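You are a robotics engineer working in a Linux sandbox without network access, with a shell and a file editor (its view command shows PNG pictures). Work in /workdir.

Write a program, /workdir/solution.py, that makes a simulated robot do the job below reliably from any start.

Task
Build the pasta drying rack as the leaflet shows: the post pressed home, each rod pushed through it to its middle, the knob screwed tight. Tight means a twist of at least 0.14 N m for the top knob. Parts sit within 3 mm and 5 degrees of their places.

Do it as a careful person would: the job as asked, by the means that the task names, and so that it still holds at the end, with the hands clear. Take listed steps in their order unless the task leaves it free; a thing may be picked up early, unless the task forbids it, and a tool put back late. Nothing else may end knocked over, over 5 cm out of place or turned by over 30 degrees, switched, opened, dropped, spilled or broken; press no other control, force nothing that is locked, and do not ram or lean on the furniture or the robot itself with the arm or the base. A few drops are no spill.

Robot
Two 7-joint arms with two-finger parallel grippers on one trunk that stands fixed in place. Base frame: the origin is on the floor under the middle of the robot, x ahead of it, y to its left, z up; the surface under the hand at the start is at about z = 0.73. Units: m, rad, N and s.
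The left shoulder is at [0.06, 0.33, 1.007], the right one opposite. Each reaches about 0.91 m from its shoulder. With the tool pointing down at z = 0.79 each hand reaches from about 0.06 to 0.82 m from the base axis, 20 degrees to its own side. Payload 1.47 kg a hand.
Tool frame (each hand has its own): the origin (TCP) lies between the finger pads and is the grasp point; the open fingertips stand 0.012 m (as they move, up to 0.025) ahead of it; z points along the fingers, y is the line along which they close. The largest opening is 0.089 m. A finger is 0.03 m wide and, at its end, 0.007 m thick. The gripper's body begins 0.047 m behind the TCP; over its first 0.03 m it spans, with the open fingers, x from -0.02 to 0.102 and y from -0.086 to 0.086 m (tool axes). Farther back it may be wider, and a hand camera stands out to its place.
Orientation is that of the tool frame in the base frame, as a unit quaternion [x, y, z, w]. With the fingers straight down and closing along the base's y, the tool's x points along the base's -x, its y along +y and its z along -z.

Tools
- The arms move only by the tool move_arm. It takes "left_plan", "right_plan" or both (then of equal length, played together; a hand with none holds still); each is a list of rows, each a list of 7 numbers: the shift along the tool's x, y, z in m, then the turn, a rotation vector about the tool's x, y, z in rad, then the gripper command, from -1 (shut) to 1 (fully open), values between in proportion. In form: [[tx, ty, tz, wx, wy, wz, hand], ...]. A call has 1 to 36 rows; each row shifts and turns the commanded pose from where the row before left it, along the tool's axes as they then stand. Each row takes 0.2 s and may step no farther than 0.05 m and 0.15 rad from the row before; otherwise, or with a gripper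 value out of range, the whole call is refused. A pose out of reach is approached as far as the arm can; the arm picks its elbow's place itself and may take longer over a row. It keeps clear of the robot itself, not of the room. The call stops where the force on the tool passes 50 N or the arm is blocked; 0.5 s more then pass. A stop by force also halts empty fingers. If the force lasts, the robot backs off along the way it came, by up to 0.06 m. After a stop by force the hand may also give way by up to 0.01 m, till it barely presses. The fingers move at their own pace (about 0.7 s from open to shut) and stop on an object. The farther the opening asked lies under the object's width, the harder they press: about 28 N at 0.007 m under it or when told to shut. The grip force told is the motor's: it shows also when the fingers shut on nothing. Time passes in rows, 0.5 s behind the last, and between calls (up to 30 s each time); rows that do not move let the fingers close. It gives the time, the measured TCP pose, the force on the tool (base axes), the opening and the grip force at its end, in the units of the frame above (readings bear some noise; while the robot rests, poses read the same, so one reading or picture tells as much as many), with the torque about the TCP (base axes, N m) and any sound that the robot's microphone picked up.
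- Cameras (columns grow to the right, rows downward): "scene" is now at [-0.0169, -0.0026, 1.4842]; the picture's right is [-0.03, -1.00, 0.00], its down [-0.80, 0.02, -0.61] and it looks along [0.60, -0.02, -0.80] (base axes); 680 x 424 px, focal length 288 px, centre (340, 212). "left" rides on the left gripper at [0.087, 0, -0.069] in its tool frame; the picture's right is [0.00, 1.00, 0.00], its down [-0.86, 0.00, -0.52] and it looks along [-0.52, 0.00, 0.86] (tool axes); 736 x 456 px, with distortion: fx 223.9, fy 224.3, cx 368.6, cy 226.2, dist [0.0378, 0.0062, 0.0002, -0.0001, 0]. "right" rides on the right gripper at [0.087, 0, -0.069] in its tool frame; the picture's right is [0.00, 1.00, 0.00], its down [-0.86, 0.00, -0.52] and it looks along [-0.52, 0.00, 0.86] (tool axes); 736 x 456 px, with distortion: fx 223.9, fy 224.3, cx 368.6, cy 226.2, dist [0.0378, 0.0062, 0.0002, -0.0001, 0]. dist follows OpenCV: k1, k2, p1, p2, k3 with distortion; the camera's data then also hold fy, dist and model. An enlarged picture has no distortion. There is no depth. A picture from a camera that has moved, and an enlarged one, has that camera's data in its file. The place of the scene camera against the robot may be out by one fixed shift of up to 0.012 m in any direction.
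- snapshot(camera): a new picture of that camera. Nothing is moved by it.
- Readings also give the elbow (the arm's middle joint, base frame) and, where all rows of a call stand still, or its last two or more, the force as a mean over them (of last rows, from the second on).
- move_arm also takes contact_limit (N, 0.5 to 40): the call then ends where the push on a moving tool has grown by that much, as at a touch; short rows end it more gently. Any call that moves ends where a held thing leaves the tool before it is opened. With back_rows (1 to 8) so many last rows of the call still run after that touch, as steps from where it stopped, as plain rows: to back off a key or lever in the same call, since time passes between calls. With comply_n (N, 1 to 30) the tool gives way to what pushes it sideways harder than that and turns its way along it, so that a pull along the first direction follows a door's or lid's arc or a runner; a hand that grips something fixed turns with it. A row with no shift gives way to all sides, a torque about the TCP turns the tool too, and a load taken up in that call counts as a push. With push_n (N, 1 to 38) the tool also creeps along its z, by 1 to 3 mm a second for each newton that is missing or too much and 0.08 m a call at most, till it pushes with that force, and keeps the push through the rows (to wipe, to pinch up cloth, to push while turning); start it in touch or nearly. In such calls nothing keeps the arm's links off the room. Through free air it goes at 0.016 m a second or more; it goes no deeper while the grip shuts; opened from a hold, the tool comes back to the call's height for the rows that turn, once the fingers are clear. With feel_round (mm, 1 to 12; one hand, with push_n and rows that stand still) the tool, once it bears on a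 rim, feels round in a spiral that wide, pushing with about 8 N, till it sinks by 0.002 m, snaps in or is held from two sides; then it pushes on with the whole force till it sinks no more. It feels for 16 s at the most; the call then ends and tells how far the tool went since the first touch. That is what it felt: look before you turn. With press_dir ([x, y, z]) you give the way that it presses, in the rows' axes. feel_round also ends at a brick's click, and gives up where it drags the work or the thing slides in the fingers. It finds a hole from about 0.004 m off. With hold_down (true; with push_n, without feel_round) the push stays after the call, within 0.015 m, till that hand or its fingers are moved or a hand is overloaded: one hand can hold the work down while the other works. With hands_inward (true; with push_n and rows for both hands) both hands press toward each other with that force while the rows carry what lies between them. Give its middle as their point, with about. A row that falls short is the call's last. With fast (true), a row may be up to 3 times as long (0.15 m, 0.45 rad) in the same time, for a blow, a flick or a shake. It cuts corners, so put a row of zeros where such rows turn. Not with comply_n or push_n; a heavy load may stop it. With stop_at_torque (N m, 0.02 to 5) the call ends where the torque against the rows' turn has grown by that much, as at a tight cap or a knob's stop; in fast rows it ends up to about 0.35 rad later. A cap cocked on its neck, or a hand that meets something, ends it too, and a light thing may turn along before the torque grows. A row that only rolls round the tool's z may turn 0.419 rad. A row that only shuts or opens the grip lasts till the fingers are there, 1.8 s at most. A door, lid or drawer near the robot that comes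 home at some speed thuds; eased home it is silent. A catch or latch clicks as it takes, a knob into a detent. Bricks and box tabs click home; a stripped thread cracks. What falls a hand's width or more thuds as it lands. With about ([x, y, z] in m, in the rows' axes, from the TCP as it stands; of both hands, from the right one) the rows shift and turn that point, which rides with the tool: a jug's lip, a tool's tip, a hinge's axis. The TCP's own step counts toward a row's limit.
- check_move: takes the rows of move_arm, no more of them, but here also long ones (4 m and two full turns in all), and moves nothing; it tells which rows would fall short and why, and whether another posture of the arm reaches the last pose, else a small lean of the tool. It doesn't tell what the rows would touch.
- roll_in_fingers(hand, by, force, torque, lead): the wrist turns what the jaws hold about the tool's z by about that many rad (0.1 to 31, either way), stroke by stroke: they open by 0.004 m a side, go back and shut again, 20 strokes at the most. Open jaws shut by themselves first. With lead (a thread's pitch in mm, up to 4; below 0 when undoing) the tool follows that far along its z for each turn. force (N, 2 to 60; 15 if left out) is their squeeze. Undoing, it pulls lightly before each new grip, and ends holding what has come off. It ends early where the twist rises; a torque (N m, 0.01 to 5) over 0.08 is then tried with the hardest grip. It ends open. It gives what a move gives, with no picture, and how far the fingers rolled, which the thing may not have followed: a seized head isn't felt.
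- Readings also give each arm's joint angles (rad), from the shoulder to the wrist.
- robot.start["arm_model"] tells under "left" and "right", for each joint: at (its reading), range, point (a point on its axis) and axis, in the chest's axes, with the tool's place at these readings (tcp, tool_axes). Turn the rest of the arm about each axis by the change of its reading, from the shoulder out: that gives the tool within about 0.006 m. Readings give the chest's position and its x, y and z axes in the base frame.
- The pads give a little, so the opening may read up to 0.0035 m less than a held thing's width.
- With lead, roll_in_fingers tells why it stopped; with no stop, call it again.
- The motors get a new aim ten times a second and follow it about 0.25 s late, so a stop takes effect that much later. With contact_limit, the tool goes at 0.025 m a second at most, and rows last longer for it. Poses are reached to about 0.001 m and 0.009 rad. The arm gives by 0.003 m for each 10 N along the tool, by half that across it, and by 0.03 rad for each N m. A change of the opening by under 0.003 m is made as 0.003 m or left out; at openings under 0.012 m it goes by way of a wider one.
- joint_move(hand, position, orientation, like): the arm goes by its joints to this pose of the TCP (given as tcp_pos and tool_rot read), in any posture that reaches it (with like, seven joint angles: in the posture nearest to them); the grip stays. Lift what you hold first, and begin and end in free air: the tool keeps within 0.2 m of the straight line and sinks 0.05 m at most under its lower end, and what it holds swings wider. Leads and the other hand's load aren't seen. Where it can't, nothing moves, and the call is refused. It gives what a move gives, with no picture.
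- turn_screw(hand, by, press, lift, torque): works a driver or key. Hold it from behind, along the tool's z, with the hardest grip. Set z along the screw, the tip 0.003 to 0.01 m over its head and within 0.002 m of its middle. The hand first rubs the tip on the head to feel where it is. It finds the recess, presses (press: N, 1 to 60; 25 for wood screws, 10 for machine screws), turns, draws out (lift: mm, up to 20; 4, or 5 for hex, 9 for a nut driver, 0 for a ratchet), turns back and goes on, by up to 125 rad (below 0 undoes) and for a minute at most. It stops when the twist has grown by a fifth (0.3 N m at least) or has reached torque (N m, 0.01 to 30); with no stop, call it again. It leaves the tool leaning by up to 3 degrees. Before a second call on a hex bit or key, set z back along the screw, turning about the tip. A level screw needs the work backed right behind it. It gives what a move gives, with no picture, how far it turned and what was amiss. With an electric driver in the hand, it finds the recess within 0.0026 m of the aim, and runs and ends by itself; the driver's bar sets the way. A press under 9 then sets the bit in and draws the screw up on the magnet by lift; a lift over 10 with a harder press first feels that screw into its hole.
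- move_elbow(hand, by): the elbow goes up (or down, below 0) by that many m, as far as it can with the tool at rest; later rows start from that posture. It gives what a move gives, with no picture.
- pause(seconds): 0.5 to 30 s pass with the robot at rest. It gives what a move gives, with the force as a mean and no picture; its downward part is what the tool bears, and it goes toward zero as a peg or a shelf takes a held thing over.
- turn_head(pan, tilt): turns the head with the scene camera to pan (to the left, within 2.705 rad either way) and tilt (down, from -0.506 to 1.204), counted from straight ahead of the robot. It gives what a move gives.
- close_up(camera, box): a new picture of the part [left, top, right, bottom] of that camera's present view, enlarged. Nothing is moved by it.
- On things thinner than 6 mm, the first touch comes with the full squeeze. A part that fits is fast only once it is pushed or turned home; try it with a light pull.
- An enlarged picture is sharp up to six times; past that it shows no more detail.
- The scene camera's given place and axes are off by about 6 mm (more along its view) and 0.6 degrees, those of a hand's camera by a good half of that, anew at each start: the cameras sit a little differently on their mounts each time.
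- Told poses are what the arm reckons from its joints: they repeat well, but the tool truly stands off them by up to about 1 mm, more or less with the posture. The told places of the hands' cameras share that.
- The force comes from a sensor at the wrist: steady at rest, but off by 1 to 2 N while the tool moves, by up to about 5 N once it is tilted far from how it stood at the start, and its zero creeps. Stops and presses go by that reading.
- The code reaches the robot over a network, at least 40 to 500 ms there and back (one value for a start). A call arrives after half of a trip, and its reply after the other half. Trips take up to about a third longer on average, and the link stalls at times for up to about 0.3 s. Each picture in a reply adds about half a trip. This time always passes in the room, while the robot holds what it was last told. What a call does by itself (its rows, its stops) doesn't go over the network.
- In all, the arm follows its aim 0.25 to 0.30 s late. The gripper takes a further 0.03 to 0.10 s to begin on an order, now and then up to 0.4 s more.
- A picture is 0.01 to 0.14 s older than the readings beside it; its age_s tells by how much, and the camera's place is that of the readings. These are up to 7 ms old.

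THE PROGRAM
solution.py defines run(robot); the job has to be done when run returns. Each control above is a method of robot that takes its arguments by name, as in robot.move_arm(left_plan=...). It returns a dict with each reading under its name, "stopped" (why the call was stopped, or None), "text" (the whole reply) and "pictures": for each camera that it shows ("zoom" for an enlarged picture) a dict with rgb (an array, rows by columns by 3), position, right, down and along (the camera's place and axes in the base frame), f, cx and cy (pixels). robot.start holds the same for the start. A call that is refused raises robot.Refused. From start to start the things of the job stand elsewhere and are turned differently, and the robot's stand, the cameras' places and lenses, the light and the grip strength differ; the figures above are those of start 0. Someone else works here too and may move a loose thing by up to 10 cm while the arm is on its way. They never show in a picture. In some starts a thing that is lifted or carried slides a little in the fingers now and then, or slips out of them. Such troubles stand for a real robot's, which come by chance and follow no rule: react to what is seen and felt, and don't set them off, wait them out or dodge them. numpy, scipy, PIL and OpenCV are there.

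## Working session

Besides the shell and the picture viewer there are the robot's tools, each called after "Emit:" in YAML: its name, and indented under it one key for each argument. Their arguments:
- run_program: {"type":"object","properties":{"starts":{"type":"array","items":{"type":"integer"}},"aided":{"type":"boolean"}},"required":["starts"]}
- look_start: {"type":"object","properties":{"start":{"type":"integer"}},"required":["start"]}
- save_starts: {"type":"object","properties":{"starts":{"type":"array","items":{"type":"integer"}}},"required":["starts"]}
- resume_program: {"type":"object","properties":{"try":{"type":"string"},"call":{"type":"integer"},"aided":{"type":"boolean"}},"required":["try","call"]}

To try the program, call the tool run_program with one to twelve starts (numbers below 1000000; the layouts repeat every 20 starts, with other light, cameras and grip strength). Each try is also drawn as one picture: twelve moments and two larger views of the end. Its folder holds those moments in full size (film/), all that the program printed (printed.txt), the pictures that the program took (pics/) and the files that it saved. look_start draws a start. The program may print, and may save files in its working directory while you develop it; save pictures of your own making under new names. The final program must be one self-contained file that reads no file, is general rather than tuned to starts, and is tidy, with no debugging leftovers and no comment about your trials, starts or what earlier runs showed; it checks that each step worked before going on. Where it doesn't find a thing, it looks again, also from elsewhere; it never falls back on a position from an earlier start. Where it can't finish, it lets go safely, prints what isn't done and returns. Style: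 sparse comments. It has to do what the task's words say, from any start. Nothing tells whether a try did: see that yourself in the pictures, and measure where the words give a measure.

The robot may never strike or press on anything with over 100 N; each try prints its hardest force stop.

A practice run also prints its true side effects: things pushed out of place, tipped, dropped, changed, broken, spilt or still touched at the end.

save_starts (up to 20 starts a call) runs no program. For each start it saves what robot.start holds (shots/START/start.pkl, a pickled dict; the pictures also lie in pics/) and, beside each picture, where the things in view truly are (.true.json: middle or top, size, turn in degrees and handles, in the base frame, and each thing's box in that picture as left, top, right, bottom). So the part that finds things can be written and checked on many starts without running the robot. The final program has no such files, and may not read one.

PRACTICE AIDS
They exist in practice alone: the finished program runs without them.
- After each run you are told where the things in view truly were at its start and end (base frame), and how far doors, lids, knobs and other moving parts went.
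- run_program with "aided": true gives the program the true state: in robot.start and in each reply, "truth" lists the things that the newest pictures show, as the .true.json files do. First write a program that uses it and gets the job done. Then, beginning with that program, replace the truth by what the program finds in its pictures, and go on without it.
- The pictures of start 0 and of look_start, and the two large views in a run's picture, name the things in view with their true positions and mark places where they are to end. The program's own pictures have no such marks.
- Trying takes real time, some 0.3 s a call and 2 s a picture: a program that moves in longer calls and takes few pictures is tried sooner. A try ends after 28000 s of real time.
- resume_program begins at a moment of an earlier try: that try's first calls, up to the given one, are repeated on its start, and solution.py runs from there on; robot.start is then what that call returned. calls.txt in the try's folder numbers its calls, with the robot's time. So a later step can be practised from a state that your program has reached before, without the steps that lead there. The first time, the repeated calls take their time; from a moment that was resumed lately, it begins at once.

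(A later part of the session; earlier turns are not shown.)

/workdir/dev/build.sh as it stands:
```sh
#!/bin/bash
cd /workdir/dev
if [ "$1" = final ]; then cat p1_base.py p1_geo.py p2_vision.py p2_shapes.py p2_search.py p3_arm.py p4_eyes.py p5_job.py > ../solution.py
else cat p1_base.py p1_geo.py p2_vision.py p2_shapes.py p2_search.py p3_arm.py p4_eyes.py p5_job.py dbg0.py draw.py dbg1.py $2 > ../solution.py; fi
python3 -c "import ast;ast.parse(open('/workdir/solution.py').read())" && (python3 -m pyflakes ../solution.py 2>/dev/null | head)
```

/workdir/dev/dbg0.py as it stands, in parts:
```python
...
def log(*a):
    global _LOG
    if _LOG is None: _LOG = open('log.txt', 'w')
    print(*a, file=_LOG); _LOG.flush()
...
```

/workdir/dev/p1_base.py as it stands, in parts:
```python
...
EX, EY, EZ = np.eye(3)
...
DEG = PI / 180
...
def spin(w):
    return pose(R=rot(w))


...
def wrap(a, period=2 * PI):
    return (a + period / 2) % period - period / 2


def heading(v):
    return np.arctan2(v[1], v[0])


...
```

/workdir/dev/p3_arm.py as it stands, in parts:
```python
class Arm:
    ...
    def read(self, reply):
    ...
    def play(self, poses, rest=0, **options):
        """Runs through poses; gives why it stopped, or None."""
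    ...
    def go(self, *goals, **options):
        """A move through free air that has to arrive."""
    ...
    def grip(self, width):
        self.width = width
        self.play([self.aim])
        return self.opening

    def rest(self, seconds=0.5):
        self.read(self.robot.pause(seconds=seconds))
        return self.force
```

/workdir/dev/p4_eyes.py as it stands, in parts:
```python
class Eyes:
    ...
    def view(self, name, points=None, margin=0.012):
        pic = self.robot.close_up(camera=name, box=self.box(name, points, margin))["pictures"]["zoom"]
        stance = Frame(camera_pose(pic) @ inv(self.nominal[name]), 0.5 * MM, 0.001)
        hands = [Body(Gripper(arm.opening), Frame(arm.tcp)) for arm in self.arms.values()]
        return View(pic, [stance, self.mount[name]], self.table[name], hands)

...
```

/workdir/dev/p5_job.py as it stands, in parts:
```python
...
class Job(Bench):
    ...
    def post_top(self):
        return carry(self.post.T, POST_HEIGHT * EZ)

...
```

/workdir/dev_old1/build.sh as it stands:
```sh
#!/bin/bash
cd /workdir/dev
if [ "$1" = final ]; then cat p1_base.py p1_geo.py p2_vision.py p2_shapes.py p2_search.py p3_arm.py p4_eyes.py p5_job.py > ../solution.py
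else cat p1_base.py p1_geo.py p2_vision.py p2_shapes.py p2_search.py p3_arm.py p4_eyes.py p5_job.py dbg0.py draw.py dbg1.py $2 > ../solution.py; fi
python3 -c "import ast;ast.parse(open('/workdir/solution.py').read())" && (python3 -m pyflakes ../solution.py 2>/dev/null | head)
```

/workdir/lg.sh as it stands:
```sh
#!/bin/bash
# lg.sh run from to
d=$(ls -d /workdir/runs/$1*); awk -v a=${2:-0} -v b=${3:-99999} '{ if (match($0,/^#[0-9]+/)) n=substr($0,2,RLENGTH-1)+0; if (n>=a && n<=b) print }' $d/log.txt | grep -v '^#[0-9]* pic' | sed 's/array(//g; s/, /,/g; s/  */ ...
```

```bash
cd /workdir && ./lg.sh 016_start6 634 668 300; ls runs | tail -8; ls runs/016_start6 | tail -30; tail -3 runs/016_start6/calls.txt
```

```text
 rod offset [-0.01 -0.04 -0.03 -0.11 0.15 -0. ] at [0.5079 0.0295 1.0379] rack [ 508.15 29.59 729.16 0.06 0. -163.63] true [0.508,0.03,1.038] [0.508,0.03,0.903]
 d073 offset [[0.91,0.6,0.79,0.68],[0.88,0.67,0.79,0.8]]
== step 13 screw on the knob after call 634 cpu 68 wall 1760
#635 t=1024.7 pause L n=0 seconds=0.5 p=[0.5356,0.2312,1.0864] F=[-0.33,0.43,-0.06] T=[-0.07,-0.05,0.01] op=0.0285/0.2 q=[1.2,-0.1,-1.0,1.8,0.2,1.4,1.8] ey=0.34 
#635 t=1024.7 pause R n=0 seconds=0.5 p=[0.508,0.0299,1.048] F=[-0.22,-0.05,3.99] T=[-0.05,0.06,0.12] op=0.0357/27.7 q=[0.9,0.4,-0.3,1.4,0.1,1.4,2.1] ey=-0.22 
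#636 t=1025.7 L n=1 p=[0.5355,0.2312,1.0864] F=[-0.35,0.42,-0.04] T=[-0.07,-0.06,0.01] op=0.0483/0.1 q=[1.2,-0.1,-1.0,1.8,0.2,1.4,1.8] ey=0.34 
#637 t=1026.9 L n=2 p=[0.5337,0.2435,1.1452] F=[-0.3,0.4,-0.1] T=[-0.07,-0.06,0.02] op=0.0483/0.1 q=[1.1,-0.0,-1.0,1.6,0.2,1.5,1.8] ey=0.33 
#638 t=1030.1 L n=13 p=[0.3892,0.4503,1.049] F=[-0.4,0.3,-0.1] T=[-0.06,-0.07,0.02] op=0.0483/0.1 q=[1.1,-1.0,-0.9,2.2,-0.7,1.7,0.3] ey=0.54 
#639 t=1031.2 joint_move L n=0 p=[0.3896,0.4498,1.0501] F=[-0.1,0.4,-0.1] T=[-0.06,-0.02,0.02] op=0.0483/0.1 q=[0.8,-0.7,-0.8,2.2,-0.5,1.5,0.2] ey=0.48 
#640 t=1032.2 pause L n=0 seconds=0.5 p=[0.3896,0.45,1.0503] F=[-0.16,0.41,-0.03] T=[-0.07,-0.03,0.02] op=0.0483/0.0 q=[0.8,-0.7,-0.8,2.2,-0.5,1.5,0.2] ey=0.48 
#640 t=1032.2 pause R n=0 seconds=0.5 p=[0.508,0.0299,1.048] F=[-0.25,0.02,4.01] T=[-0.03,0.04,0.11] op=0.0357/28.0 q=[0.9,0.4,-0.3,1.4,0.1,1.4,2.1] ey=-0.22 
#641 t=1033.2 R n=1 p=[0.5079,0.0303,1.0454] F=[0.11,0.14,1.08] T=[-0.02,0.02,0.01] op=0.0559/0.0 q=[0.9,0.4,-0.3,1.4,0.1,1.4,2.1] ey=-0.22 
#642 t=1034.2 R n=2 p=[0.5079,0.0301,1.1056] F=[0.3,0.5,-0.3] T=[-0.08,0.04,0.01] op=0.0559/0.1 q=[0.9,0.4,-0.3,1.1,0.1,1.6,2.1] ey=-0.22 
#643 t=1035.0 R n=1 p=[0.5079,0.0299,1.1078] F=[0.1,0.1,0.3] T=[-0.03,0.01,0.02] op=0.0559/0.0 q=[0.9,0.4,-0.3,1.1,0.1,1.6,2.1] ey=-0.22 
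#644 t=1038.8 R n=16 p=[0.3906,-0.4503,1.0511] F=[-0.1,0.0,0.4] T=[-0.02,-0.02,0.01] op=0.0559/0.1 q=[0.7,-0.7,-0.8,2.2,-0.5,1.5,0.1] ey=-0.46 
 find rack [ 508.18 29.6 729.47 0.05 0. -163.63]
 d074 rack [[0.88,0.69,0.83,0.8]]
#648 t=1043.1 R n=9 p=[0.5477,-0.274,0.8755] F=[0.3,0.0,0.1] T=[0.0,0.04,0.02] op=0.06/0.1 q=[1.0,0.3,-0.9,2.1,0.3,0.9,-0.2] ey=-0.25 
 examine knob ([ 580.6 ,-265.01, 738.86, 0.08, 0.05, 0. ]),[ 0.5806,-0.265 , 0.7539]))
#651 t=1044.8 R n=3 p=[0.5805,-0.2652,0.8385] F=[0.2,0.1,0.0] T=[-0.02,0.03,0.02] op=0.06/0.1 q=[0.9,0.5,-0.8,2.0,0.5,0.9,-0.3] ey=-0.23 
#653 t=1048.3 R n=4 contact_limit=6 p=[0.5801,-0.2658,0.769] F=[0.2,-0.1,0.1] T=[0.01,0.02,0.01] op=0.06/0.0 q=[0.8,0.6,-0.7,2.0,0.6,0.8,-0.4] ey=-0.21 
#654 t=1049.5 R n=1 p=[0.5801,-0.2659,0.7689] F=[0.22,0.04,0.16] T=[-0.02,0.02,0.01] op=0.0323/27.7 q=[0.8,0.6,-0.7,2.0,0.6,0.8,-0.4] ey=-0.21 
 held [ 0.59 -0.75 30. -179.43 -11.15 0.07]
 d075 take [[0.94],[0.93]]
#655 t=1055.3 R n=26 p=[0.5072,0.0293,1.1286] F=[-0.1,-0.1,0.0] T=[0.0,-0.02,0.01] op=0.0323/27.7 q=[1.2,0.6,-0.9,1.0,0.5,1.8,1.0] ey=-0.17 
 in hand [ 0.61 -1.3 -0.05 -0.14 -0.07 -0. ]
 d076 inhand [[0.77]]
#657 t=1057.0 R n=4 p=[0.5072,0.0304,1.1128] F=[0.24,0.27,0.02] T=[-0.02,0.03,0.01] op=0.0323/27.7 q=[1.3,0.5,-1.0,1.1,0.4,1.7,1.0] ey=-0.17 
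#658 t=1058.2 R n=3 p=[0.5075,0.0307,1.1135] F=[0.2,0.13,0.04] T=[-0.05,0.01,0.01] op=0.0323/28.2 q=[1.3,0.5,-1.0,1.1,0.4,1.7,1.0] ey=-0.17 
 trim [-0.01 -0.05 0.01 -0.03 -0.11 -0.19]
#659 t=1061.2 L n=12 p=[0.4061,0.1808,1.1428] F=[0.06,-0.16,0.03] T=[-0.05,-0.05,0.02] op=0.0103/0.1 q=[1.0,-0.6,-0.6,2.1,0.0,1.3,0.6] ey=0.46 
 sight: held moved [-0.62 0.43 -0.24 0.06 0.18 0. ] rack [ 508.29 30.35 729.59 0.12 0.03 -163.57]
 d077 sight [[0.0,0.47,0.86,0.77],[0.0,0.0,0.91,0.87],[0.86,0.65,0.81,0.87]]
#663 t=1064.0 R n=3 p=[0.5074,0.0305,1.1068] F=[0.25,0.16,-0.08] T=[-0.04,0.03,0.02] op=0.0323/28.1 q=[1.3,0.5,-1.0,1.1,0.4,1.7,1.0] ey=-0.17 
 trim [-0.09 0.09 0.07 -0.03 -0.11 -0.19]
 sight: held moved [-0.2 0.43 0.06 -0.03 0.13 0. ] rack [ 508.36 30.54 729.68 0.13 0.02 -163.56]
 d078 sight [[0.0,0.63,0.84,0.75],[0.0,0.0,0.93,0.81],[0.86,0.67,0.84,0.87]]
#667 t=1066.7 R n=3 p=[0.5077,0.0305,1.1048] F=[0.19,0.18,-0.01] T=[-0.05,0.0,0.02] op=0.0323/27.9 q=[1.3,0.5,-1.0,1.1,0.4,1.7,1.0] ey=-0.17 
 trim [ 0.14 -0.31 0.1 -0.03 -0.11 -0.19]
#668 t=1068.5 R n=10 contact_limit=3 p=[0.5077,0.0302,1.0973] F=[0.5,-0.2,0.6] T=[-0.06,0.04,0.02] op=0.0323/27.5 q=[1.3,0.5,-1.0,1.1,0.4,1.7,1.0] ey=-0.18 ['stopped in row 6 (right hand): touch']
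== end cpu 72 wall 1820
014_start7
015_start0
015_start1
015_start7
016_start0
016_start1
016_start6
016_start7
d068_take_0.jpg
d068_take_1.jpg
d069_sight_0.jpg
d069_sight_1.jpg
d069_sight_2.jpg
d070_sight_0.jpg
d070_sight_1.jpg
d070_sight_2.jpg
d071_offset_0.jpg
d071_offset_1.jpg
d072_offset_0.jpg
d072_offset_1.jpg
d073_offset_0.jpg
d073_offset_1.jpg
d074_rack_0.jpg
d075_take_0.jpg
d075_take_1.jpg
d076_inhand_0.jpg
d077_sight_0.jpg
d077_sight_1.jpg
d077_sight_2.jpg
d078_sight_0.jpg
d078_sight_1.jpg
d078_sight_2.jpg
film
film.png
log.txt
pics
printed.txt
solution.py
666 1064.3 s close_up
667 1066.7 s move_arm
668 1068.5 s move_arm
```

```bash
cd /workdir && cat > dev/x2.py <<'EOF'
def exp(job):
    r = job.robot
    for arm in (job.left, job.right):
        arm.read(r.start); arm.aim = arm.tcp.copy()
    job.right.width = 0; job.left.width = 0.01
    area = job.post_top() + np.array([(x, y, z) for x in (-0.03, 0.03) for y in (-0.03, 0.03) for z in (-0.03, 0.06)])
    def tr():
        job.eyes.view('left', area)
        r.snapshot(camera='scene')
        for x in r.truth or []:
            if 'knob' in x['name'] or 'foot' in x['name'] or 'post' in x['name']: log('   ', {k: v for k, v in x.items() if k not in ('box',)})
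    tr()
    for i in range(6):
        rep = r.roll_in_fingers(hand='right', by=12.6, force=15, torque=0.2, lead=1.0)
        log(rep['text'])
        log({k: v for k, v in rep.items() if k not in ('text', 'truth', 'pictures') and 'left' not in k})
        tr()
        if rep['stopped']: break
RESUME = ('016_start6', 13, 668, exp)
EOF
dev/build.sh dev x2.py
```

```text
(no output)
```

Emit:
resume_program:
  try: "016_start6"
  call: 668
  aided: true

```text
start 6: the program ran to its end; ended at 1234 s after 14 calls; force stops 0; side effects: none; picture: runs/017_start6/film.png
truly, at the start (base frame, m): lower rack foot middle [0.569, 0.055, 0.745], turned -95.0 degrees; notched cross foot middle [0.468, -0.363, 0.75], turned -90.0 degrees; drying rod middle [0.54, 0.464, 0.754], turned 0.0 degrees; drying rod middle [0.54, 0.434, 0.754], turned 0.0 degrees; drying rod middle [0.54, 0.404, 0.754], turned 0.0 degrees; drying rod middle [0.54, 0.374, 0.754], turned 0.0 degrees; drying rod middle [0.54, 0.344, 0.754], turned 0.0 degrees; drying rod middle [0.54, 0.314, 0.754], turned 0.0 degrees; drying rod middle [0.54, 0.286, 0.754], turned 0.0 degrees; drying rod middle [0.54, 0.254, 0.754], turned 0.0 degrees; drying rod middle [0.54, 0.224, 0.754], turned 0.0 degrees; drilled post middle [0.558, -0.207, 0.762], turned -90.0 degrees; top knob middle [0.581, -0.265, 0.753], turned -2.0 degrees; rod board middle [0.54, 0.345, 0.741], turned -90.0 degrees; post board middle [0.555, -0.245, 0.744], turned -90.0 degrees
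truly, at the end (base frame, m): lower rack foot middle [0.509, 0.029, 0.745], turned 12.0 degrees; notched cross foot middle [0.509, 0.029, 0.745], turned -168.0 degrees; drying rod middle [0.509, 0.029, 1.038], turned 91.0 degrees; drying rod middle [0.509, 0.03, 1.018], turned 70.0 degrees; drying rod middle [0.509, 0.028, 0.999], turned 51.0 degrees; drying rod middle [0.51, 0.029, 0.979], turned 31.0 degrees; drying rod middle [0.509, 0.029, 0.96], turned 10.0 degrees; drying rod middle [0.509, 0.029, 0.94], turned -9.0 degrees; drying rod middle [0.509, 0.029, 0.921], turned -29.0 degrees; drying rod middle [0.509, 0.029, 0.901], turned -50.0 degrees; drying rod middle [0.509, 0.03, 0.882], turned -70.0 degrees; drilled post middle [0.509, 0.029, 0.903], turned -168.0 degrees; top knob middle [0.509, 0.029, 1.076], turned -47.0 degrees
```

```bash
cd /workdir && grep -v '^#[0-9]* pic' runs/017_start6/log.txt | cut -c1-700; cat runs/017_start6/printed.txt
```

```text
    {'name': 'lower rack foot', 'centre': [0.508, 0.03, 0.745], 'size': [0.24, 0.046, 0.03], 'yaw': 17.0, 'tilt': 0, 'foot_top_z': [0.73, 0.76]}
    {'name': 'notched cross foot', 'centre': [0.508, 0.03, 0.745], 'size': [0.046, 0.24, 0.03], 'yaw': -162.0, 'tilt': 0, 'foot_top_z': [0.73, 0.76]}
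    {'name': 'drilled post', 'centre': [0.508, 0.03, 0.903], 'size': [0.036, 0.036, 0.34], 'yaw': -163.0, 'tilt': 0, 'foot_top_z': [0.733, 1.073]}
    {'name': 'top knob', 'centre': [0.508, 0.03, 1.082], 'size': [0.033, 0.033, 0.03], 'yaw': -42.0, 'tilt': 0, 'foot_top_z': [1.067, 1.097]}
#671 t=1119.3 roll_in_fingers R n=0 by=12.6 force=15 torque=0.2 lead=1.0 p=[0.5083, 0.0303, 1.0961] F=[0.33, 0.39, 0.22] T=[-0.07, 0.05, 0.02] op=0.0483/0.0 q=[0.9, 0.4, -0.3, 1.1, 0.1, 1.6, 1.2] ey=-0.22 ['fingers rolled: 12.601', 'strokes: 6']
t: 1119.3
left_tcp_pos: [0.406, 0.1812, 1.1425]
left_tool_rot: [0.973, 0.062, 0.017, 0.223]
left_contact_force: [-0.3, 0.5, -0.2]
left_mean force: [-0.25, 0.48, 0.01]
left_wrist_torque: [-0.08, -0.05, 0.02]
left_opening: 0.0103
left_finger_force: 0.0
left_joint angles: [0.988, -0.618, -0.579, 2.103, 0.049, 1.312, 0.576]
left_elbow: [0.01, 0.458, 1.271]
right_tcp_pos: [0.5083, 0.0303, 1.0961]
right_tool_rot: [0.955, -0.296, -0.003, 0.005]
right_contact_force: [0.3, 0.5, 0.2]
right_mean force: [0.33, 0.39, 0.22]
right_wrist_torque: [-0.07, 0.05, 0.02]
right_opening: 0.0483
right_finger_force: 0.0
right_joint angles: [0.852, 0.408, -0.255, 1.143, 0.099, 1.616, 1.222]
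right_elbow: [0.177, -0.2158, 1.256]
chest position: [-0.0, -0.0001, 1.0071]
chest axes: [[1.0, 0.0, 0.0], [0.0, 1.0, 0.0], [0.0, 0.0, 1.0]]
head pan, tilt: [0.065, 0.955]
fingers rolled: 12.601
strokes: 6
{'stopped': None, 't': 1119.3, 'right_tcp_pos': [0.5083, 0.0303, 1.0961], 'right_tool_rot': [0.955, -0.296, -0.003, 0.005], 'right_contact_force': [0.3, 0.5, 0.2], 'right_mean force': [0.33, 0.39, 0.22], 'right_wrist_torque': [-0.07, 0.05, 0.02], 'right_opening': 0.0483, 'right_finger_force': 0.0, 'right_joint angles': [0.852, 0.408, -0.255, 1.143, 0.099, 1.616, 1.222], 'right_elbow': [0.177, -0.2158, 1.256], 'chest position': [-0.0, -0.0001, 1.0071], 'chest axes': [[1.0, 0.0, 0.0], [0.0, 1.0, 0.0], [0.0, 0.0, 1.0]], 'head pan, tilt': [0.065, 0.955], 'fingers rolled': 12.601, 'strokes': 6}
    {'name': 'lower rack foot', 'centre': [0.508, 0.03, 0.745], 'size': [0.24, 0.046, 0.03], 'yaw': 17.0, 'tilt': 0, 'foot_top_z': [0.73, 0.76]}
    {'name': 'notched cross foot', 'centre': [0.508, 0.03, 0.745], 'size': [0.046, 0.24, 0.03], 'yaw': -162.0, 'tilt': 0, 'foot_top_z': [0.73, 0.76]}
    {'name': 'drilled post', 'centre': [0.508, 0.03, 0.903], 'size': [0.036, 0.036, 0.34], 'yaw': -163.0, 'tilt': 0, 'foot_top_z': [0.733, 1.073]}
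    {'name': 'top knob', 'centre': [0.508, 0.03, 1.08], 'size': [0.033, 0.033, 0.03], 'yaw': -42.0, 'tilt': 0, 'foot_top_z': [1.065, 1.095]}
#674 t=1171.0 roll_in_fingers R n=0 by=12.6 force=15 torque=0.2 lead=1.0 p=[0.5079, 0.0298, 1.0946] F=[0.25, 0.5, 0.11] T=[-0.08, 0.03, 0.03] op=0.0483/0.1 q=[0.7, 0.4, -0.0, 1.2, 0.0, 1.6, 1.3] ey=-0.23 ['fingers rolled: 12.601', 'strokes: 6']
t: 1171.0
left_tcp_pos: [0.406, 0.1812, 1.1425]
left_tool_rot: [0.973, 0.062, 0.017, 0.223]
left_contact_force: [-0.1, 0.5, 0.0]
left_mean force: [-0.15, 0.44, -0.1]
left_wrist_torque: [-0.07, -0.03, 0.02]
left_opening: 0.0103
left_finger_force: 0.0
left_joint angles: [0.986, -0.618, -0.579, 2.103, 0.049, 1.312, 0.576]
left_elbow: [0.0101, 0.4569, 1.2711]
right_tcp_pos: [0.5079, 0.0298, 1.0946]
right_tool_rot: [0.949, -0.316, -0.004, 0.005]
right_contact_force: [0.2, 0.5, 0.1]
right_mean force: [0.25, 0.5, 0.11]
right_wrist_torque: [-0.08, 0.03, 0.03]
right_opening: 0.0483
right_finger_force: 0.1
right_joint angles: [0.681, 0.394, -0.009, 1.154, 0.005, 1.606, 1.318]
right_elbow: [0.1849, -0.229, 1.257]
chest position: [-0.0, -0.0001, 1.0071]
chest axes: [[1.0, 0.0, 0.0], [0.0, 1.0, 0.0], [0.0, 0.0, 1.0]]
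head pan, tilt: [0.065, 0.955]
fingers rolled: 12.601
strokes: 6
{'stopped': None, 't': 1171.0, 'right_tcp_pos': [0.5079, 0.0298, 1.0946], 'right_tool_rot': [0.949, -0.316, -0.004, 0.005], 'right_contact_force': [0.2, 0.5, 0.1], 'right_mean force': [0.25, 0.5, 0.11], 'right_wrist_torque': [-0.08, 0.03, 0.03], 'right_opening': 0.0483, 'right_finger_force': 0.1, 'right_joint angles': [0.681, 0.394, -0.009, 1.154, 0.005, 1.606, 1.318], 'right_elbow': [0.1849, -0.229, 1.257], 'chest position': [-0.0, -0.0001, 1.0071], 'chest axes': [[1.0, 0.0, 0.0], [0.0, 1.0, 0.0], [0.0, 0.0, 1.0]], 'head pan, tilt': [0.065, 0.955], 'fingers rolled': 12.601, 'strokes': 6}
    {'name': 'lower rack foot', 'centre': [0.508, 0.03, 0.745], 'size': [0.24, 0.046, 0.03], 'yaw': 17.0, 'tilt': 0, 'foot_top_z': [0.73, 0.76]}
    {'name': 'notched cross foot', 'centre': [0.508, 0.03, 0.745], 'size': [0.046, 0.24, 0.03], 'yaw': -163.0, 'tilt': 0, 'foot_top_z': [0.73, 0.76]}
    {'name': 'drilled post', 'centre': [0.508, 0.03, 0.903], 'size': [0.036, 0.036, 0.34], 'yaw': -163.0, 'tilt': 0, 'foot_top_z': [0.733, 1.073]}
    {'name': 'top knob', 'centre': [0.508, 0.03, 1.078], 'size': [0.033, 0.033, 0.03], 'yaw': -42.0, 'tilt': 0, 'foot_top_z': [1.063, 1.093]}
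#677 t=1221.6 roll_in_fingers R n=0 by=12.6 force=15 torque=0.2 lead=1.0 p=[0.5089, 0.0297, 1.0926] F=[0.45, 0.41, -0.24] T=[-0.08, 0.06, 0.01] op=0.0479/0.0 q=[0.6, 0.4, 0.1, 1.1, -0.0, 1.6, 1.4] ey=-0.23 ['fingers rolled: 12.601', 'strokes: 5']
t: 1221.6
left_tcp_pos: [0.406, 0.1812, 1.1425]
left_tool_rot: [0.973, 0.062, 0.017, 0.223]
left_contact_force: [0.0, 0.6, -0.3]
left_mean force: [-0.05, 0.6, -0.17]
left_wrist_torque: [-0.09, -0.02, 0.02]
left_opening: 0.0103
left_finger_force: 0.1
left_joint angles: [0.984, -0.616, -0.578, 2.103, 0.051, 1.312, 0.574]
left_elbow: [0.0101, 0.4569, 1.2711]
right_tcp_pos: [0.5089, 0.0297, 1.0926]
right_tool_rot: [0.943, -0.333, -0.006, 0.009]
right_contact_force: [0.4, 0.4, -0.2]
right_mean force: [0.45, 0.41, -0.24]
right_wrist_torque: [-0.08, 0.06, 0.01]
right_opening: 0.0479
right_finger_force: 0.0
right_joint angles: [0.634, 0.407, 0.061, 1.141, -0.024, 1.616, 1.368]
right_elbow: [0.1899, -0.2297, 1.2552]
chest position: [-0.0, -0.0001, 1.0071]
chest axes: [[1.0, 0.0, 0.0], [0.0, 1.0, 0.0], [0.0, 0.0, 1.0]]
head pan, tilt: [0.065, 0.955]
fingers rolled: 12.601
strokes: 5
{'stopped': None, 't': 1221.6, 'right_tcp_pos': [0.5089, 0.0297, 1.0926], 'right_tool_rot': [0.943, -0.333, -0.006, 0.009], 'right_contact_force': [0.4, 0.4, -0.2], 'right_mean force': [0.45, 0.41, -0.24], 'right_wrist_torque': [-0.08, 0.06, 0.01], 'right_opening': 0.0479, 'right_finger_force': 0.0, 'right_joint angles': [0.634, 0.407, 0.061, 1.141, -0.024, 1.616, 1.368], 'right_elbow': [0.1899, -0.2297, 1.2552], 'chest position': [-0.0, -0.0001, 1.0071], 'chest axes': [[1.0, 0.0, 0.0], [0.0, 1.0, 0.0], [0.0, 0.0, 1.0]], 'head pan, tilt': [0.065, 0.955], 'fingers rolled': 12.601, 'strokes': 5}
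    {'name': 'lower rack foot', 'centre': [0.509, 0.029, 0.745], 'size': [0.24, 0.046, 0.03], 'yaw': 11.0, 'tilt': 0, 'foot_top_z': [0.73, 0.76]}
    {'name': 'notched cross foot', 'centre': [0.509, 0.029, 0.745], 'size': [0.046, 0.24, 0.03], 'yaw': -168.0, 'tilt': 0, 'foot_top_z': [0.73, 0.76]}
    {'name': 'drilled post', 'centre': [0.509, 0.029, 0.903], 'size': [0.036, 0.036, 0.34], 'yaw': -169.0, 'tilt': 0, 'foot_top_z': [0.733, 1.073]}
    {'name': 'top knob', 'centre': [0.509, 0.029, 1.076], 'size': [0.033, 0.033, 0.03], 'yaw': -39.0, 'tilt': 0, 'foot_top_z': [1.061, 1.091]}
#680 t=1233.7 roll_in_fingers R n=0 by=12.6 force=15 torque=0.2 lead=1.0 p=[0.5091, 0.0294, 1.0925] F=[0.37, 0.42, 0.09] T=[-0.07, 0.07, 0.01] op=0.0479/0.1 q=[0.6, 0.4, 0.0, 1.1, -0.0, 1.6, 1.5] ey=-0.23 ['fingers rolled: 0.017', 'strokes: 2', 'stopped: the twist at the wrist rose to the torque asked for']
t: 1233.7
left_tcp_pos: [0.406, 0.1812, 1.1425]
left_tool_rot: [0.973, 0.062, 0.017, 0.223]
left_contact_force: [-0.1, 0.6, -0.1]
left_mean force: [-0.08, 0.65, -0.18]
left_wrist_torque: [-0.08, -0.03, 0.02]
left_opening: 0.0103
left_finger_force: 0.0
left_joint angles: [0.984, -0.616, -0.578, 2.103, 0.051, 1.312, 0.574]
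left_elbow: [0.0101, 0.4569, 1.2711]
right_tcp_pos: [0.5091, 0.0294, 1.0925]
right_tool_rot: [0.917, -0.4, -0.006, 0.008]
right_contact_force: [0.5, 0.4, 0.1]
right_mean force: [0.37, 0.42, 0.09]
right_wrist_torque: [-0.07, 0.07, 0.01]
right_opening: 0.0479
right_finger_force: 0.1
right_joint angles: [0.644, 0.403, 0.042, 1.147, -0.014, 1.611, 1.506]
right_elbow: [0.1888, -0.23, 1.2558]
chest position: [-0.0, -0.0001, 1.0071]
chest axes: [[1.0, 0.0, 0.0], [0.0, 1.0, 0.0], [0.0, 0.0, 1.0]]
head pan, tilt: [0.065, 0.955]
fingers rolled: 0.017
strokes: 2
stopped: the twist at the wrist rose to the torque asked for
{'stopped': 'the twist at the wrist rose to the torque asked for', 't': 1233.7, 'right_tcp_pos': [0.5091, 0.0294, 1.0925], 'right_tool_rot': [0.917, -0.4, -0.006, 0.008], 'right_contact_force': [0.5, 0.4, 0.1], 'right_mean force': [0.37, 0.42, 0.09], 'right_wrist_torque': [-0.07, 0.07, 0.01], 'right_opening': 0.0479, 'right_finger_force': 0.1, 'right_joint angles': [0.644, 0.403, 0.042, 1.147, -0.014, 1.611, 1.506], 'right_elbow': [0.1888, -0.23, 1.2558], 'chest position': [-0.0, -0.0001, 1.0071], 'chest axes': [[1.0, 0.0, 0.0], [0.0, 1.0, 0.0], [0.0, 0.0, 1.0]], 'head pan, tilt': [0.065, 0.955], 'fingers rolled': 0.017, 'strokes': 2}
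    {'name': 'lower rack foot', 'centre': [0.509, 0.029, 0.745], 'size': [0.24, 0.046, 0.03], 'yaw': 12.0, 'tilt': 0, 'foot_top_z': [0.73, 0.76]}
    {'name': 'notched cross foot', 'centre': [0.509, 0.029, 0.745], 'size': [0.046, 0.24, 0.03], 'yaw': -168.0, 'tilt': 0, 'foot_top_z': [0.73, 0.76]}
    {'name': 'drilled post', 'centre': [0.509, 0.029, 0.903], 'size': [0.036, 0.036, 0.34], 'yaw': -168.0, 'tilt': 0, 'foot_top_z': [0.733, 1.073]}
    {'name': 'top knob', 'centre': [0.509, 0.029, 1.076], 'size': [0.033, 0.033, 0.03], 'yaw': -47.0, 'tilt': 0, 'foot_top_z': [1.061, 1.091]}
== end cpu 2 wall 1983
```

View /workdir/runs/017_start6/film.png

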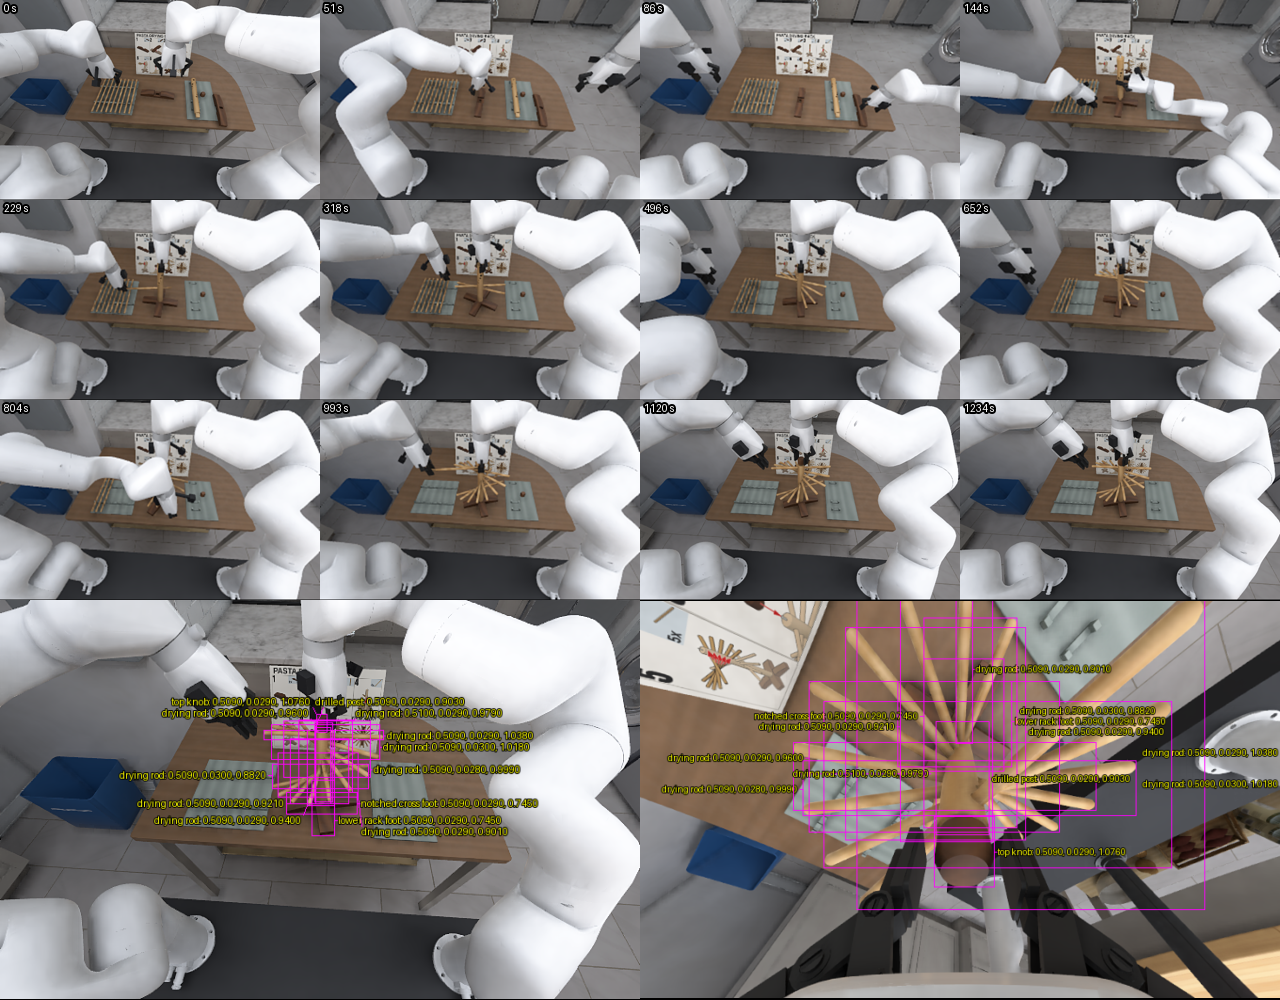

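```bash
cd /workdir
cat > dev/x2.py <<'EOF'
def exp(job):
    r = job.robot
    arm = job.right
    for a in (job.left, job.right):
        a.read(r.start); a.aim = a.tcp.copy()
    job.right.width = 0; job.left.width = 0.01
    def tr():
        r.snapshot(camera='scene')
        log('   ', [(x['name'][:6], x['centre'], x['yaw']) for x in r.truth or [] if 'knob' in x['name'] or 'foot' in x['name'] or 'post' in x['name']], 'tool yaw', round(heading(arm.tcp[:3, 0]) / DEG, 2))
    tr()
    for i in range(3):
        rep = r.roll_in_fingers(hand='right', by=31, force=15, torque=0.12, lead=1.0)
        arm.read(rep); arm.aim = arm.tcp.copy()
        tr()
        if rep['stopped']: break
    arm.width = arm.opening
    arm.rest()
    arm.go(arm.aim @ spin(EZ * -0.6), rest=2)
    arm.grip(0)
    arm.rest(); tr()
    arm.play([arm.aim] * 12, push_n=12, hold_down=True)
    arm.rest(); tr()
    for i in range(16):
        arm.play([arm.aim @ spin(EZ * 0.03 * (k + 1)) for k in range(2)], rest=3, push_n=12, hold_down=True)
        tr()
        if arm.heard and 'crack' in arm.heard[-1]: break
RESUME = ('016_start6', 13, 668, exp)
EOF
dev/build.sh dev x2.py
```

```text
(no output)
```

Emit:
resume_program:
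  try: "016_start6"
  call: 668
  aided: true

```text
start 6: the program ran to its end; ended at 1264 s after 47 calls; force stops 0; side effects: pasta post is still touched; pasta knob is still touched; picture: runs/018_start6/film.png
truly, at the start (base frame, m): lower rack foot middle [0.569, 0.055, 0.745], turned -95.0 degrees; notched cross foot middle [0.468, -0.363, 0.75], turned -90.0 degrees; drying rod middle [0.54, 0.464, 0.754], turned 0.0 degrees; drying rod middle [0.54, 0.434, 0.754], turned 0.0 degrees; drying rod middle [0.54, 0.404, 0.754], turned 0.0 degrees; drying rod middle [0.54, 0.374, 0.754], turned 0.0 degrees; drying rod middle [0.54, 0.344, 0.754], turned 0.0 degrees; drying rod middle [0.54, 0.314, 0.754], turned 0.0 degrees; drying rod middle [0.54, 0.286, 0.754], turned 0.0 degrees; drying rod middle [0.54, 0.254, 0.754], turned 0.0 degrees; drying rod middle [0.54, 0.224, 0.754], turned 0.0 degrees; drilled post middle [0.558, -0.207, 0.762], turned -90.0 degrees; top knob middle [0.581, -0.265, 0.753], turned -2.0 degrees; rod board middle [0.54, 0.345, 0.741], turned -90.0 degrees; post board middle [0.555, -0.245, 0.744], turned -90.0 degrees
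truly, at the end (base frame, m): lower rack foot middle [0.507, 0.032, 0.745], turned 12.0 degrees; notched cross foot middle [0.507, 0.032, 0.745], turned -167.0 degrees; drying rod middle [0.507, 0.034, 1.038], turned 93.0 degrees; drying rod middle [0.507, 0.033, 1.018], turned 73.0 degrees; drying rod middle [0.506, 0.032, 0.999], turned 53.0 degrees; drying rod middle [0.508, 0.033, 0.979], turned 33.0 degrees; drying rod middle [0.507, 0.032, 0.96], turned 12.0 degrees; drying rod middle [0.507, 0.032, 0.94], turned -8.0 degrees; drying rod middle [0.507, 0.032, 0.921], turned -28.0 degrees; drying rod middle [0.506, 0.033, 0.901], turned -47.0 degrees; drying rod middle [0.507, 0.033, 0.882], turned -67.0 degrees; drilled post middle [0.507, 0.032, 0.903], turned -168.0 degrees; top knob middle [0.507, 0.032, 1.076], turned -46.0 degrees; pasta rack leaflet middle [0.87, 0.035, 0.863], turned -90.0 degrees; post board middle [0.555, -0.245, 0.744], turned -90.0 degrees
```

```bash
cd /workdir && ./lg.sh 018_start6 0 9999 330 | sed 's/q=\[[^]]*\] ey=[-0-9.]*//' | grep -v 'pause L'
```

```text
 [('lower ',[0.508,0.03,0.745],17.0),('notche',[0.508,0.03,0.745],-162.0),('drille',[0.508,0.03,0.903],-163.0),('top kn',[0.508,0.03,1.082],-42.0)] tool yaw -33.35
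#670 t=1131.2 roll_in_fingers R n=0 by=31 force=15 torque=0.12 lead=1.0 p=[0.5082,0.0314,1.0953] F=[0.05,0.28,0.12] T=[-0.05,0.04,0.02] op=0.0483/0.2  ['fingers rolled: 17.628','strokes: 7']
 [('lower ',[0.508,0.03,0.745],17.0),('notche',[0.508,0.03,0.745],-162.0),('drille',[0.508,0.03,0.903],-163.0),('top kn',[0.508,0.03,1.079],32.0)] tool yaw -140.74
#672 t=1192.5 roll_in_fingers R n=0 by=31 force=15 torque=0.12 lead=1.0 p=[0.508,0.0315,1.0935] F=[0.15,0.36,0.23] T=[-0.04,0.05,0.01] op=0.0483/0.2  ['fingers rolled: 15.359','strokes: 6']
 [('lower ',[0.507,0.032,0.745],16.0),('notche',[0.507,0.032,0.745],-163.0),('drille',[0.507,0.032,0.903],-164.0),('top kn',[0.507,0.032,1.076],-124.0)] tool yaw -121.08
#674 t=1227.4 roll_in_fingers R n=0 by=31 force=15 torque=0.12 lead=1.0 p=[0.5071,0.0319,1.0922] F=[0.24,0.48,0.11] T=[-0.07,0.03,0.02] op=0.0486/0.0  ['fingers rolled: 4.503','strokes: 4','stopped: the twist at the wrist rose to the torque asked for']
 [('lower ',[0.507,0.033,0.745],15.0),('notche',[0.507,0.033,0.745],-166.0),('drille',[0.507,0.033,0.903],-165.0),('top kn',[0.507,0.033,1.076],-32.0)] tool yaw 31.21
#676 t=1228.5 pause R n=0 seconds=0.5 p=[0.5071,0.0319,1.0922] F=[0.25,0.41,0.1] T=[-0.08,0.06,0.02] op=0.0486/0.0  
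#677 t=1230.5 R n=7 p=[0.5068,0.0317,1.0923] F=[0.29,0.43,0.19] T=[-0.08,0.05,0.02] op=0.0486/0.1  
#678 t=1231.5 R n=1 p=[0.5069,0.0316,1.0924] F=[0.45,0.36,0.21] T=[-0.08,0.04,0.02] op=0.0323/27.9  
#679 t=1232.6 pause R n=0 seconds=0.5 p=[0.5069,0.0316,1.0924] F=[0.47,0.22,0.26] T=[-0.06,0.03,0.02] op=0.0323/28.2  
 [('lower ',[0.507,0.033,0.745],15.0),('notche',[0.507,0.033,0.745],-166.0),('drille',[0.507,0.033,0.903],-165.0),('top kn',[0.507,0.033,1.076],-32.0)] tool yaw 65.66
#681 t=1235.7 R n=12 push_n=12 hold_down=True p=[0.5068,0.0324,1.0919] F=[-0.85,-0.97,10.82] T=[-0.12,0.04,0.14] op=0.0323/27.5  ['right_still pressing with: 12']
#682 t=1236.8 pause R n=0 seconds=0.5 p=[0.5068,0.0324,1.0919] F=[-0.93,-1.06,11.9] T=[-0.1,0.04,0.14] op=0.0323/27.7  ['right_still pressing with: 12']
 [('lower ',[0.507,0.033,0.745],15.0),('notche',[0.507,0.033,0.745],-166.0),('drille',[0.507,0.033,0.903],-165.0),('top kn',[0.507,0.033,1.076],-32.0)] tool yaw 66.01
#684 t=1238.5 R n=5 push_n=12 hold_down=True p=[0.5068,0.0319,1.0913] F=[-0.61,-1.09,11.46] T=[-0.09,0.06,0.19] op=0.0327/28.0  ['right_still pressing with: 12']
 [('lower ',[0.507,0.033,0.745],15.0),('notche',[0.507,0.033,0.745],-166.0),('drille',[0.507,0.033,0.903],-165.0),('top kn',[0.507,0.033,1.076],-35.0)] tool yaw 62.68
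#686 t=1240.1 R n=5 push_n=12 hold_down=True p=[0.507,0.0325,1.09] F=[-1.54,-1.04,11.01] T=[-0.09,0.06,0.15] op=0.0327/28.4  ['right_still pressing with: 12']
 [('lower ',[0.507,0.033,0.745],15.0),('notche',[0.507,0.033,0.745],-166.0),('drille',[0.507,0.033,0.903],-165.0),('top kn',[0.507,0.033,1.076],-35.0)] tool yaw 59.23
#688 t=1241.8 R n=5 push_n=12 hold_down=True p=[0.5073,0.0321,1.0878] F=[-0.99,-0.59,10.91] T=[-0.12,0.02,0.12] op=0.0327/28.3  ['right_still pressing with: 12']
 [('lower ',[0.507,0.033,0.745],15.0),('notche',[0.507,0.033,0.745],-166.0),('drille',[0.507,0.033,0.903],-165.0),('top kn',[0.507,0.033,1.076],-35.0)] tool yaw 55.54
#690 t=1243.5 R n=5 push_n=12 hold_down=True p=[0.5071,0.0324,1.0868] F=[0.42,0.1,10.94] T=[-0.11,0.05,0.08] op=0.0327/27.8  ['right_still pressing with: 12']
 [('lower ',[0.507,0.033,0.745],15.0),('notche',[0.507,0.033,0.745],-166.0),('drille',[0.507,0.033,0.903],-165.0),('top kn',[0.507,0.033,1.076],-35.0)] tool yaw 51.85
#692 t=1245.2 R n=5 push_n=12 hold_down=True p=[0.5072,0.0326,1.0855] F=[1.07,0.73,10.95] T=[-0.09,0.05,0.03] op=0.0327/27.8  ['right_still pressing with: 12']
 [('lower ',[0.507,0.033,0.745],15.0),('notche',[0.507,0.033,0.745],-166.0),('drille',[0.507,0.033,0.903],-165.0),('top kn',[0.507,0.033,1.076],-35.0),('post b',[0.555,-0.245,0.744],-90.0)] tool yaw 48.67
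#694 t=1247.0 R n=5 push_n=12 hold_down=True p=[0.5074,0.0327,1.085] F=[1.2,0.83,11.62] T=[-0.17,0.04,0.17] op=0.0323/28.0  ['right_still pressing with: 12']
 [('lower ',[0.507,0.033,0.745],15.0),('notche',[0.507,0.033,0.745],-166.0),('drille',[0.507,0.033,0.903],-165.0),('top kn',[0.507,0.033,1.076],-35.0),('post b',[0.555,-0.245,0.744],-90.0)] tool yaw 45.64
#696 t=1248.6 R n=5 push_n=12 hold_down=True p=[0.5074,0.0326,1.085] F=[0.97,0.17,12.31] T=[-0.17,-0.06,0.13] op=0.0319/28.3  ['right_still pressing with: 12']
 [('lower ',[0.507,0.033,0.745],15.0),('notche',[0.507,0.033,0.745],-166.0),('drille',[0.507,0.033,0.903],-165.0),('top kn',[0.507,0.033,1.076],-35.0),('post b',[0.555,-0.245,0.744],-90.0)] tool yaw 41.73
#698 t=1250.3 R n=5 push_n=12 hold_down=True p=[0.5077,0.0325,1.0851] F=[1.64,0.55,12.03] T=[-0.24,-0.15,0.24] op=0.0315/28.0  ['right_still pressing with: 12']
 [('lower ',[0.507,0.033,0.745],15.0),('notche',[0.507,0.033,0.745],-166.0),('drille',[0.507,0.033,0.903],-165.0),('top kn',[0.507,0.032,1.076],-35.0),('post b',[0.555,-0.245,0.744],-90.0)] tool yaw 38.53
#700 t=1252.0 R n=5 push_n=12 hold_down=True p=[0.5077,0.0327,1.0851] F=[1.92,0.56,12.13] T=[-0.1,-0.06,0.29] op=0.0315/27.8  ['right_still pressing with: 12']
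 [('lower ',[0.507,0.033,0.745],15.0),('notche',[0.507,0.033,0.745],-166.0),('drille',[0.507,0.033,0.903],-165.0),('top kn',[0.507,0.033,1.076],-38.0),('post b',[0.555,-0.245,0.744],-90.0)] tool yaw 35.16
#702 t=1253.7 R n=5 push_n=12 hold_down=True p=[0.5078,0.0327,1.0851] F=[1.77,0.41,12.04] T=[-0.31,-0.08,0.31] op=0.0315/28.5  ['right_still pressing with: 12']
 [('lower ',[0.507,0.033,0.745],15.0),('notche',[0.507,0.033,0.745],-166.0),('drille',[0.507,0.033,0.903],-165.0),('top kn',[0.507,0.033,1.076],-41.0),('post b',[0.555,-0.245,0.744],-90.0)] tool yaw 32.05
#704 t=1255.4 R n=5 push_n=12 hold_down=True p=[0.5075,0.0324,1.085] F=[0.33,-0.86,11.83] T=[-0.05,-0.08,0.35] op=0.0319/28.7  ['right_still pressing with: 12']
 [('lower ',[0.507,0.033,0.745],15.0),('notche',[0.507,0.033,0.745],-166.0),('drille',[0.507,0.033,0.903],-165.0),('top kn',[0.507,0.033,1.076],-42.0),('post b',[0.555,-0.245,0.744],-90.0)] tool yaw 28.49
#706 t=1257.2 R n=5 push_n=12 hold_down=True p=[0.5075,0.0324,1.0849] F=[-0.13,-0.9,12.09] T=[-0.14,-0.06,0.39] op=0.0319/27.8  ['right_still pressing with: 12']
 [('lower ',[0.507,0.033,0.745],15.0),('notche',[0.507,0.033,0.745],-166.0),('drille',[0.507,0.033,0.903],-165.0),('top kn',[0.507,0.033,1.076],-44.0),('post b',[0.555,-0.245,0.744],-90.0)] tool yaw 25.18
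#708 t=1258.9 R n=5 push_n=12 hold_down=True p=[0.5066,0.0331,1.0849] F=[-0.41,-0.23,12.0] T=[-0.25,0.01,0.52] op=0.0323/28.1  ['right_still pressing with: 12']
 [('lower ',[0.507,0.034,0.745],14.0),('notche',[0.507,0.033,0.745],-166.0),('drille',[0.507,0.034,0.903],-166.0),('top kn',[0.507,0.034,1.076],-45.0),('post b',[0.555,-0.245,0.744],-90.0)] tool yaw 22.01
#710 t=1260.6 R n=5 push_n=12 hold_down=True p=[0.5075,0.0331,1.085] F=[1.59,1.3,12.02] T=[-0.35,-0.11,0.51] op=0.0323/28.5  ['right_still pressing with: 12']
 [('lower ',[0.507,0.034,0.745],14.0),('notche',[0.507,0.033,0.745],-166.0),('drille',[0.507,0.033,0.903],-166.0),('top kn',[0.507,0.033,1.076],-45.0),('post b',[0.555,-0.245,0.744],-90.0)] tool yaw 18.53
#712 t=1262.3 R n=5 push_n=12 hold_down=True p=[0.5083,0.0331,1.0849] F=[2.16,1.01,11.85] T=[-0.36,-0.12,0.47] op=0.0327/28.3  ['right_still pressing with: 12']
 [('lower ',[0.507,0.033,0.745],13.0),('notche',[0.507,0.033,0.745],-166.0),('drille',[0.507,0.033,0.903],-167.0),('top kn',[0.507,0.033,1.076],-46.0),('post b',[0.555,-0.245,0.744],-90.0)] tool yaw 14.81
#714 t=1264.0 R n=5 push_n=12 hold_down=True p=[0.509,0.0322,1.0848] F=[4.47,1.36,12.26] T=[-0.34,-0.09,0.42] op=0.0327/27.2  ['right_still pressing with: 12']
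 [('lower ',[0.507,0.032,0.745],12.0),('notche',[0.507,0.032,0.745],-167.0),('drille',[0.507,0.032,0.903],-168.0),('top kn',[0.507,0.032,1.076],-46.0),('post b',[0.555,-0.245,0.744],-90.0)] tool yaw 11.25
== end cpu 1 wall 303
```

```bash
cd /workdir && cat > dev/x2.py <<'EOF'
def exp(job):
    r = job.robot
    arm = job.right
    for a in (job.left, job.right):
        a.read(r.start); a.aim = a.tcp.copy()
    job.right.width = 0; job.left.width = 0.01
    def tr():
        r.snapshot(camera='scene')
        d = {x['name'][:6]: x for x in r.truth or []}
        log('    knob z', d['top kn']['centre'][2], 'rel', wrap((d['top kn']['yaw'] - d['drille']['yaw']) * DEG) / DEG, 'post', d['drille']['yaw'], d['drille']['centre'], 'lower', d['lower ']['yaw'], 'tool yaw', round(heading(arm.tcp[:3, 0]) / DEG, 2))
    tr()
    for i in range(4):
        rep = r.roll_in_fingers(hand='right', by=31, force=15, torque=0.05, lead=1.0)
        arm.read(rep); arm.aim = arm.tcp.copy()
        tr()
        if rep['stopped']: break
    for t in (0.07, 0.1, 0.14, 0.2, 0.2, 0.25, 0.3, 0.3, 0.4, 0.5, 0.7, 1.0):
        rep = r.roll_in_fingers(hand='right', by=1.0, force=15, torque=t, lead=1.0)
        arm.read(rep); arm.aim = arm.tcp.copy()
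        tr()
RESUME = ('016_start6', 13, 668, exp)
EOF
dev/build.sh dev x2.py
```

```text
(no output)
```

Emit:
resume_program:
  try: "016_start6"
  call: 668
  aided: true

```text
start 6: the program ran to its end; ended at 1397 s after 31 calls; force stops 0; side effects: none; picture: runs/019_start6/film.png
truly, at the start (base frame, m): lower rack foot middle [0.569, 0.055, 0.745], turned -95.0 degrees; notched cross foot middle [0.468, -0.363, 0.75], turned -90.0 degrees; drying rod middle [0.54, 0.464, 0.754], turned 0.0 degrees; drying rod middle [0.54, 0.434, 0.754], turned 0.0 degrees; drying rod middle [0.54, 0.404, 0.754], turned 0.0 degrees; drying rod middle [0.54, 0.374, 0.754], turned 0.0 degrees; drying rod middle [0.54, 0.344, 0.754], turned 0.0 degrees; drying rod middle [0.54, 0.314, 0.754], turned 0.0 degrees; drying rod middle [0.54, 0.286, 0.754], turned 0.0 degrees; drying rod middle [0.54, 0.254, 0.754], turned 0.0 degrees; drying rod middle [0.54, 0.224, 0.754], turned 0.0 degrees; drilled post middle [0.558, -0.207, 0.762], turned -90.0 degrees; top knob middle [0.581, -0.265, 0.753], turned -2.0 degrees; rod board middle [0.54, 0.345, 0.741], turned -90.0 degrees; post board middle [0.555, -0.245, 0.744], turned -90.0 degrees
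truly, at the end (base frame, m): lower rack foot middle [0.505, 0.032, 0.745], turned 83.0 degrees; notched cross foot middle [0.505, 0.032, 0.745], turned -96.0 degrees; drying rod middle [0.505, 0.032, 1.038], turned 161.0 degrees; drying rod middle [0.504, 0.033, 1.018], turned 141.0 degrees; drying rod middle [0.506, 0.032, 0.999], turned 121.0 degrees; drying rod middle [0.505, 0.033, 0.979], turned 101.0 degrees; drying rod middle [0.505, 0.032, 0.96], turned 81.0 degrees; drying rod middle [0.505, 0.032, 0.94], turned 61.0 degrees; drying rod middle [0.505, 0.032, 0.921], turned 41.0 degrees; drying rod middle [0.505, 0.032, 0.901], turned 21.0 degrees; drying rod middle [0.504, 0.032, 0.882], turned 1.0 degrees; drilled post middle [0.505, 0.032, 0.903], turned -97.0 degrees; top knob middle [0.505, 0.032, 1.076], turned 24.0 degrees
```

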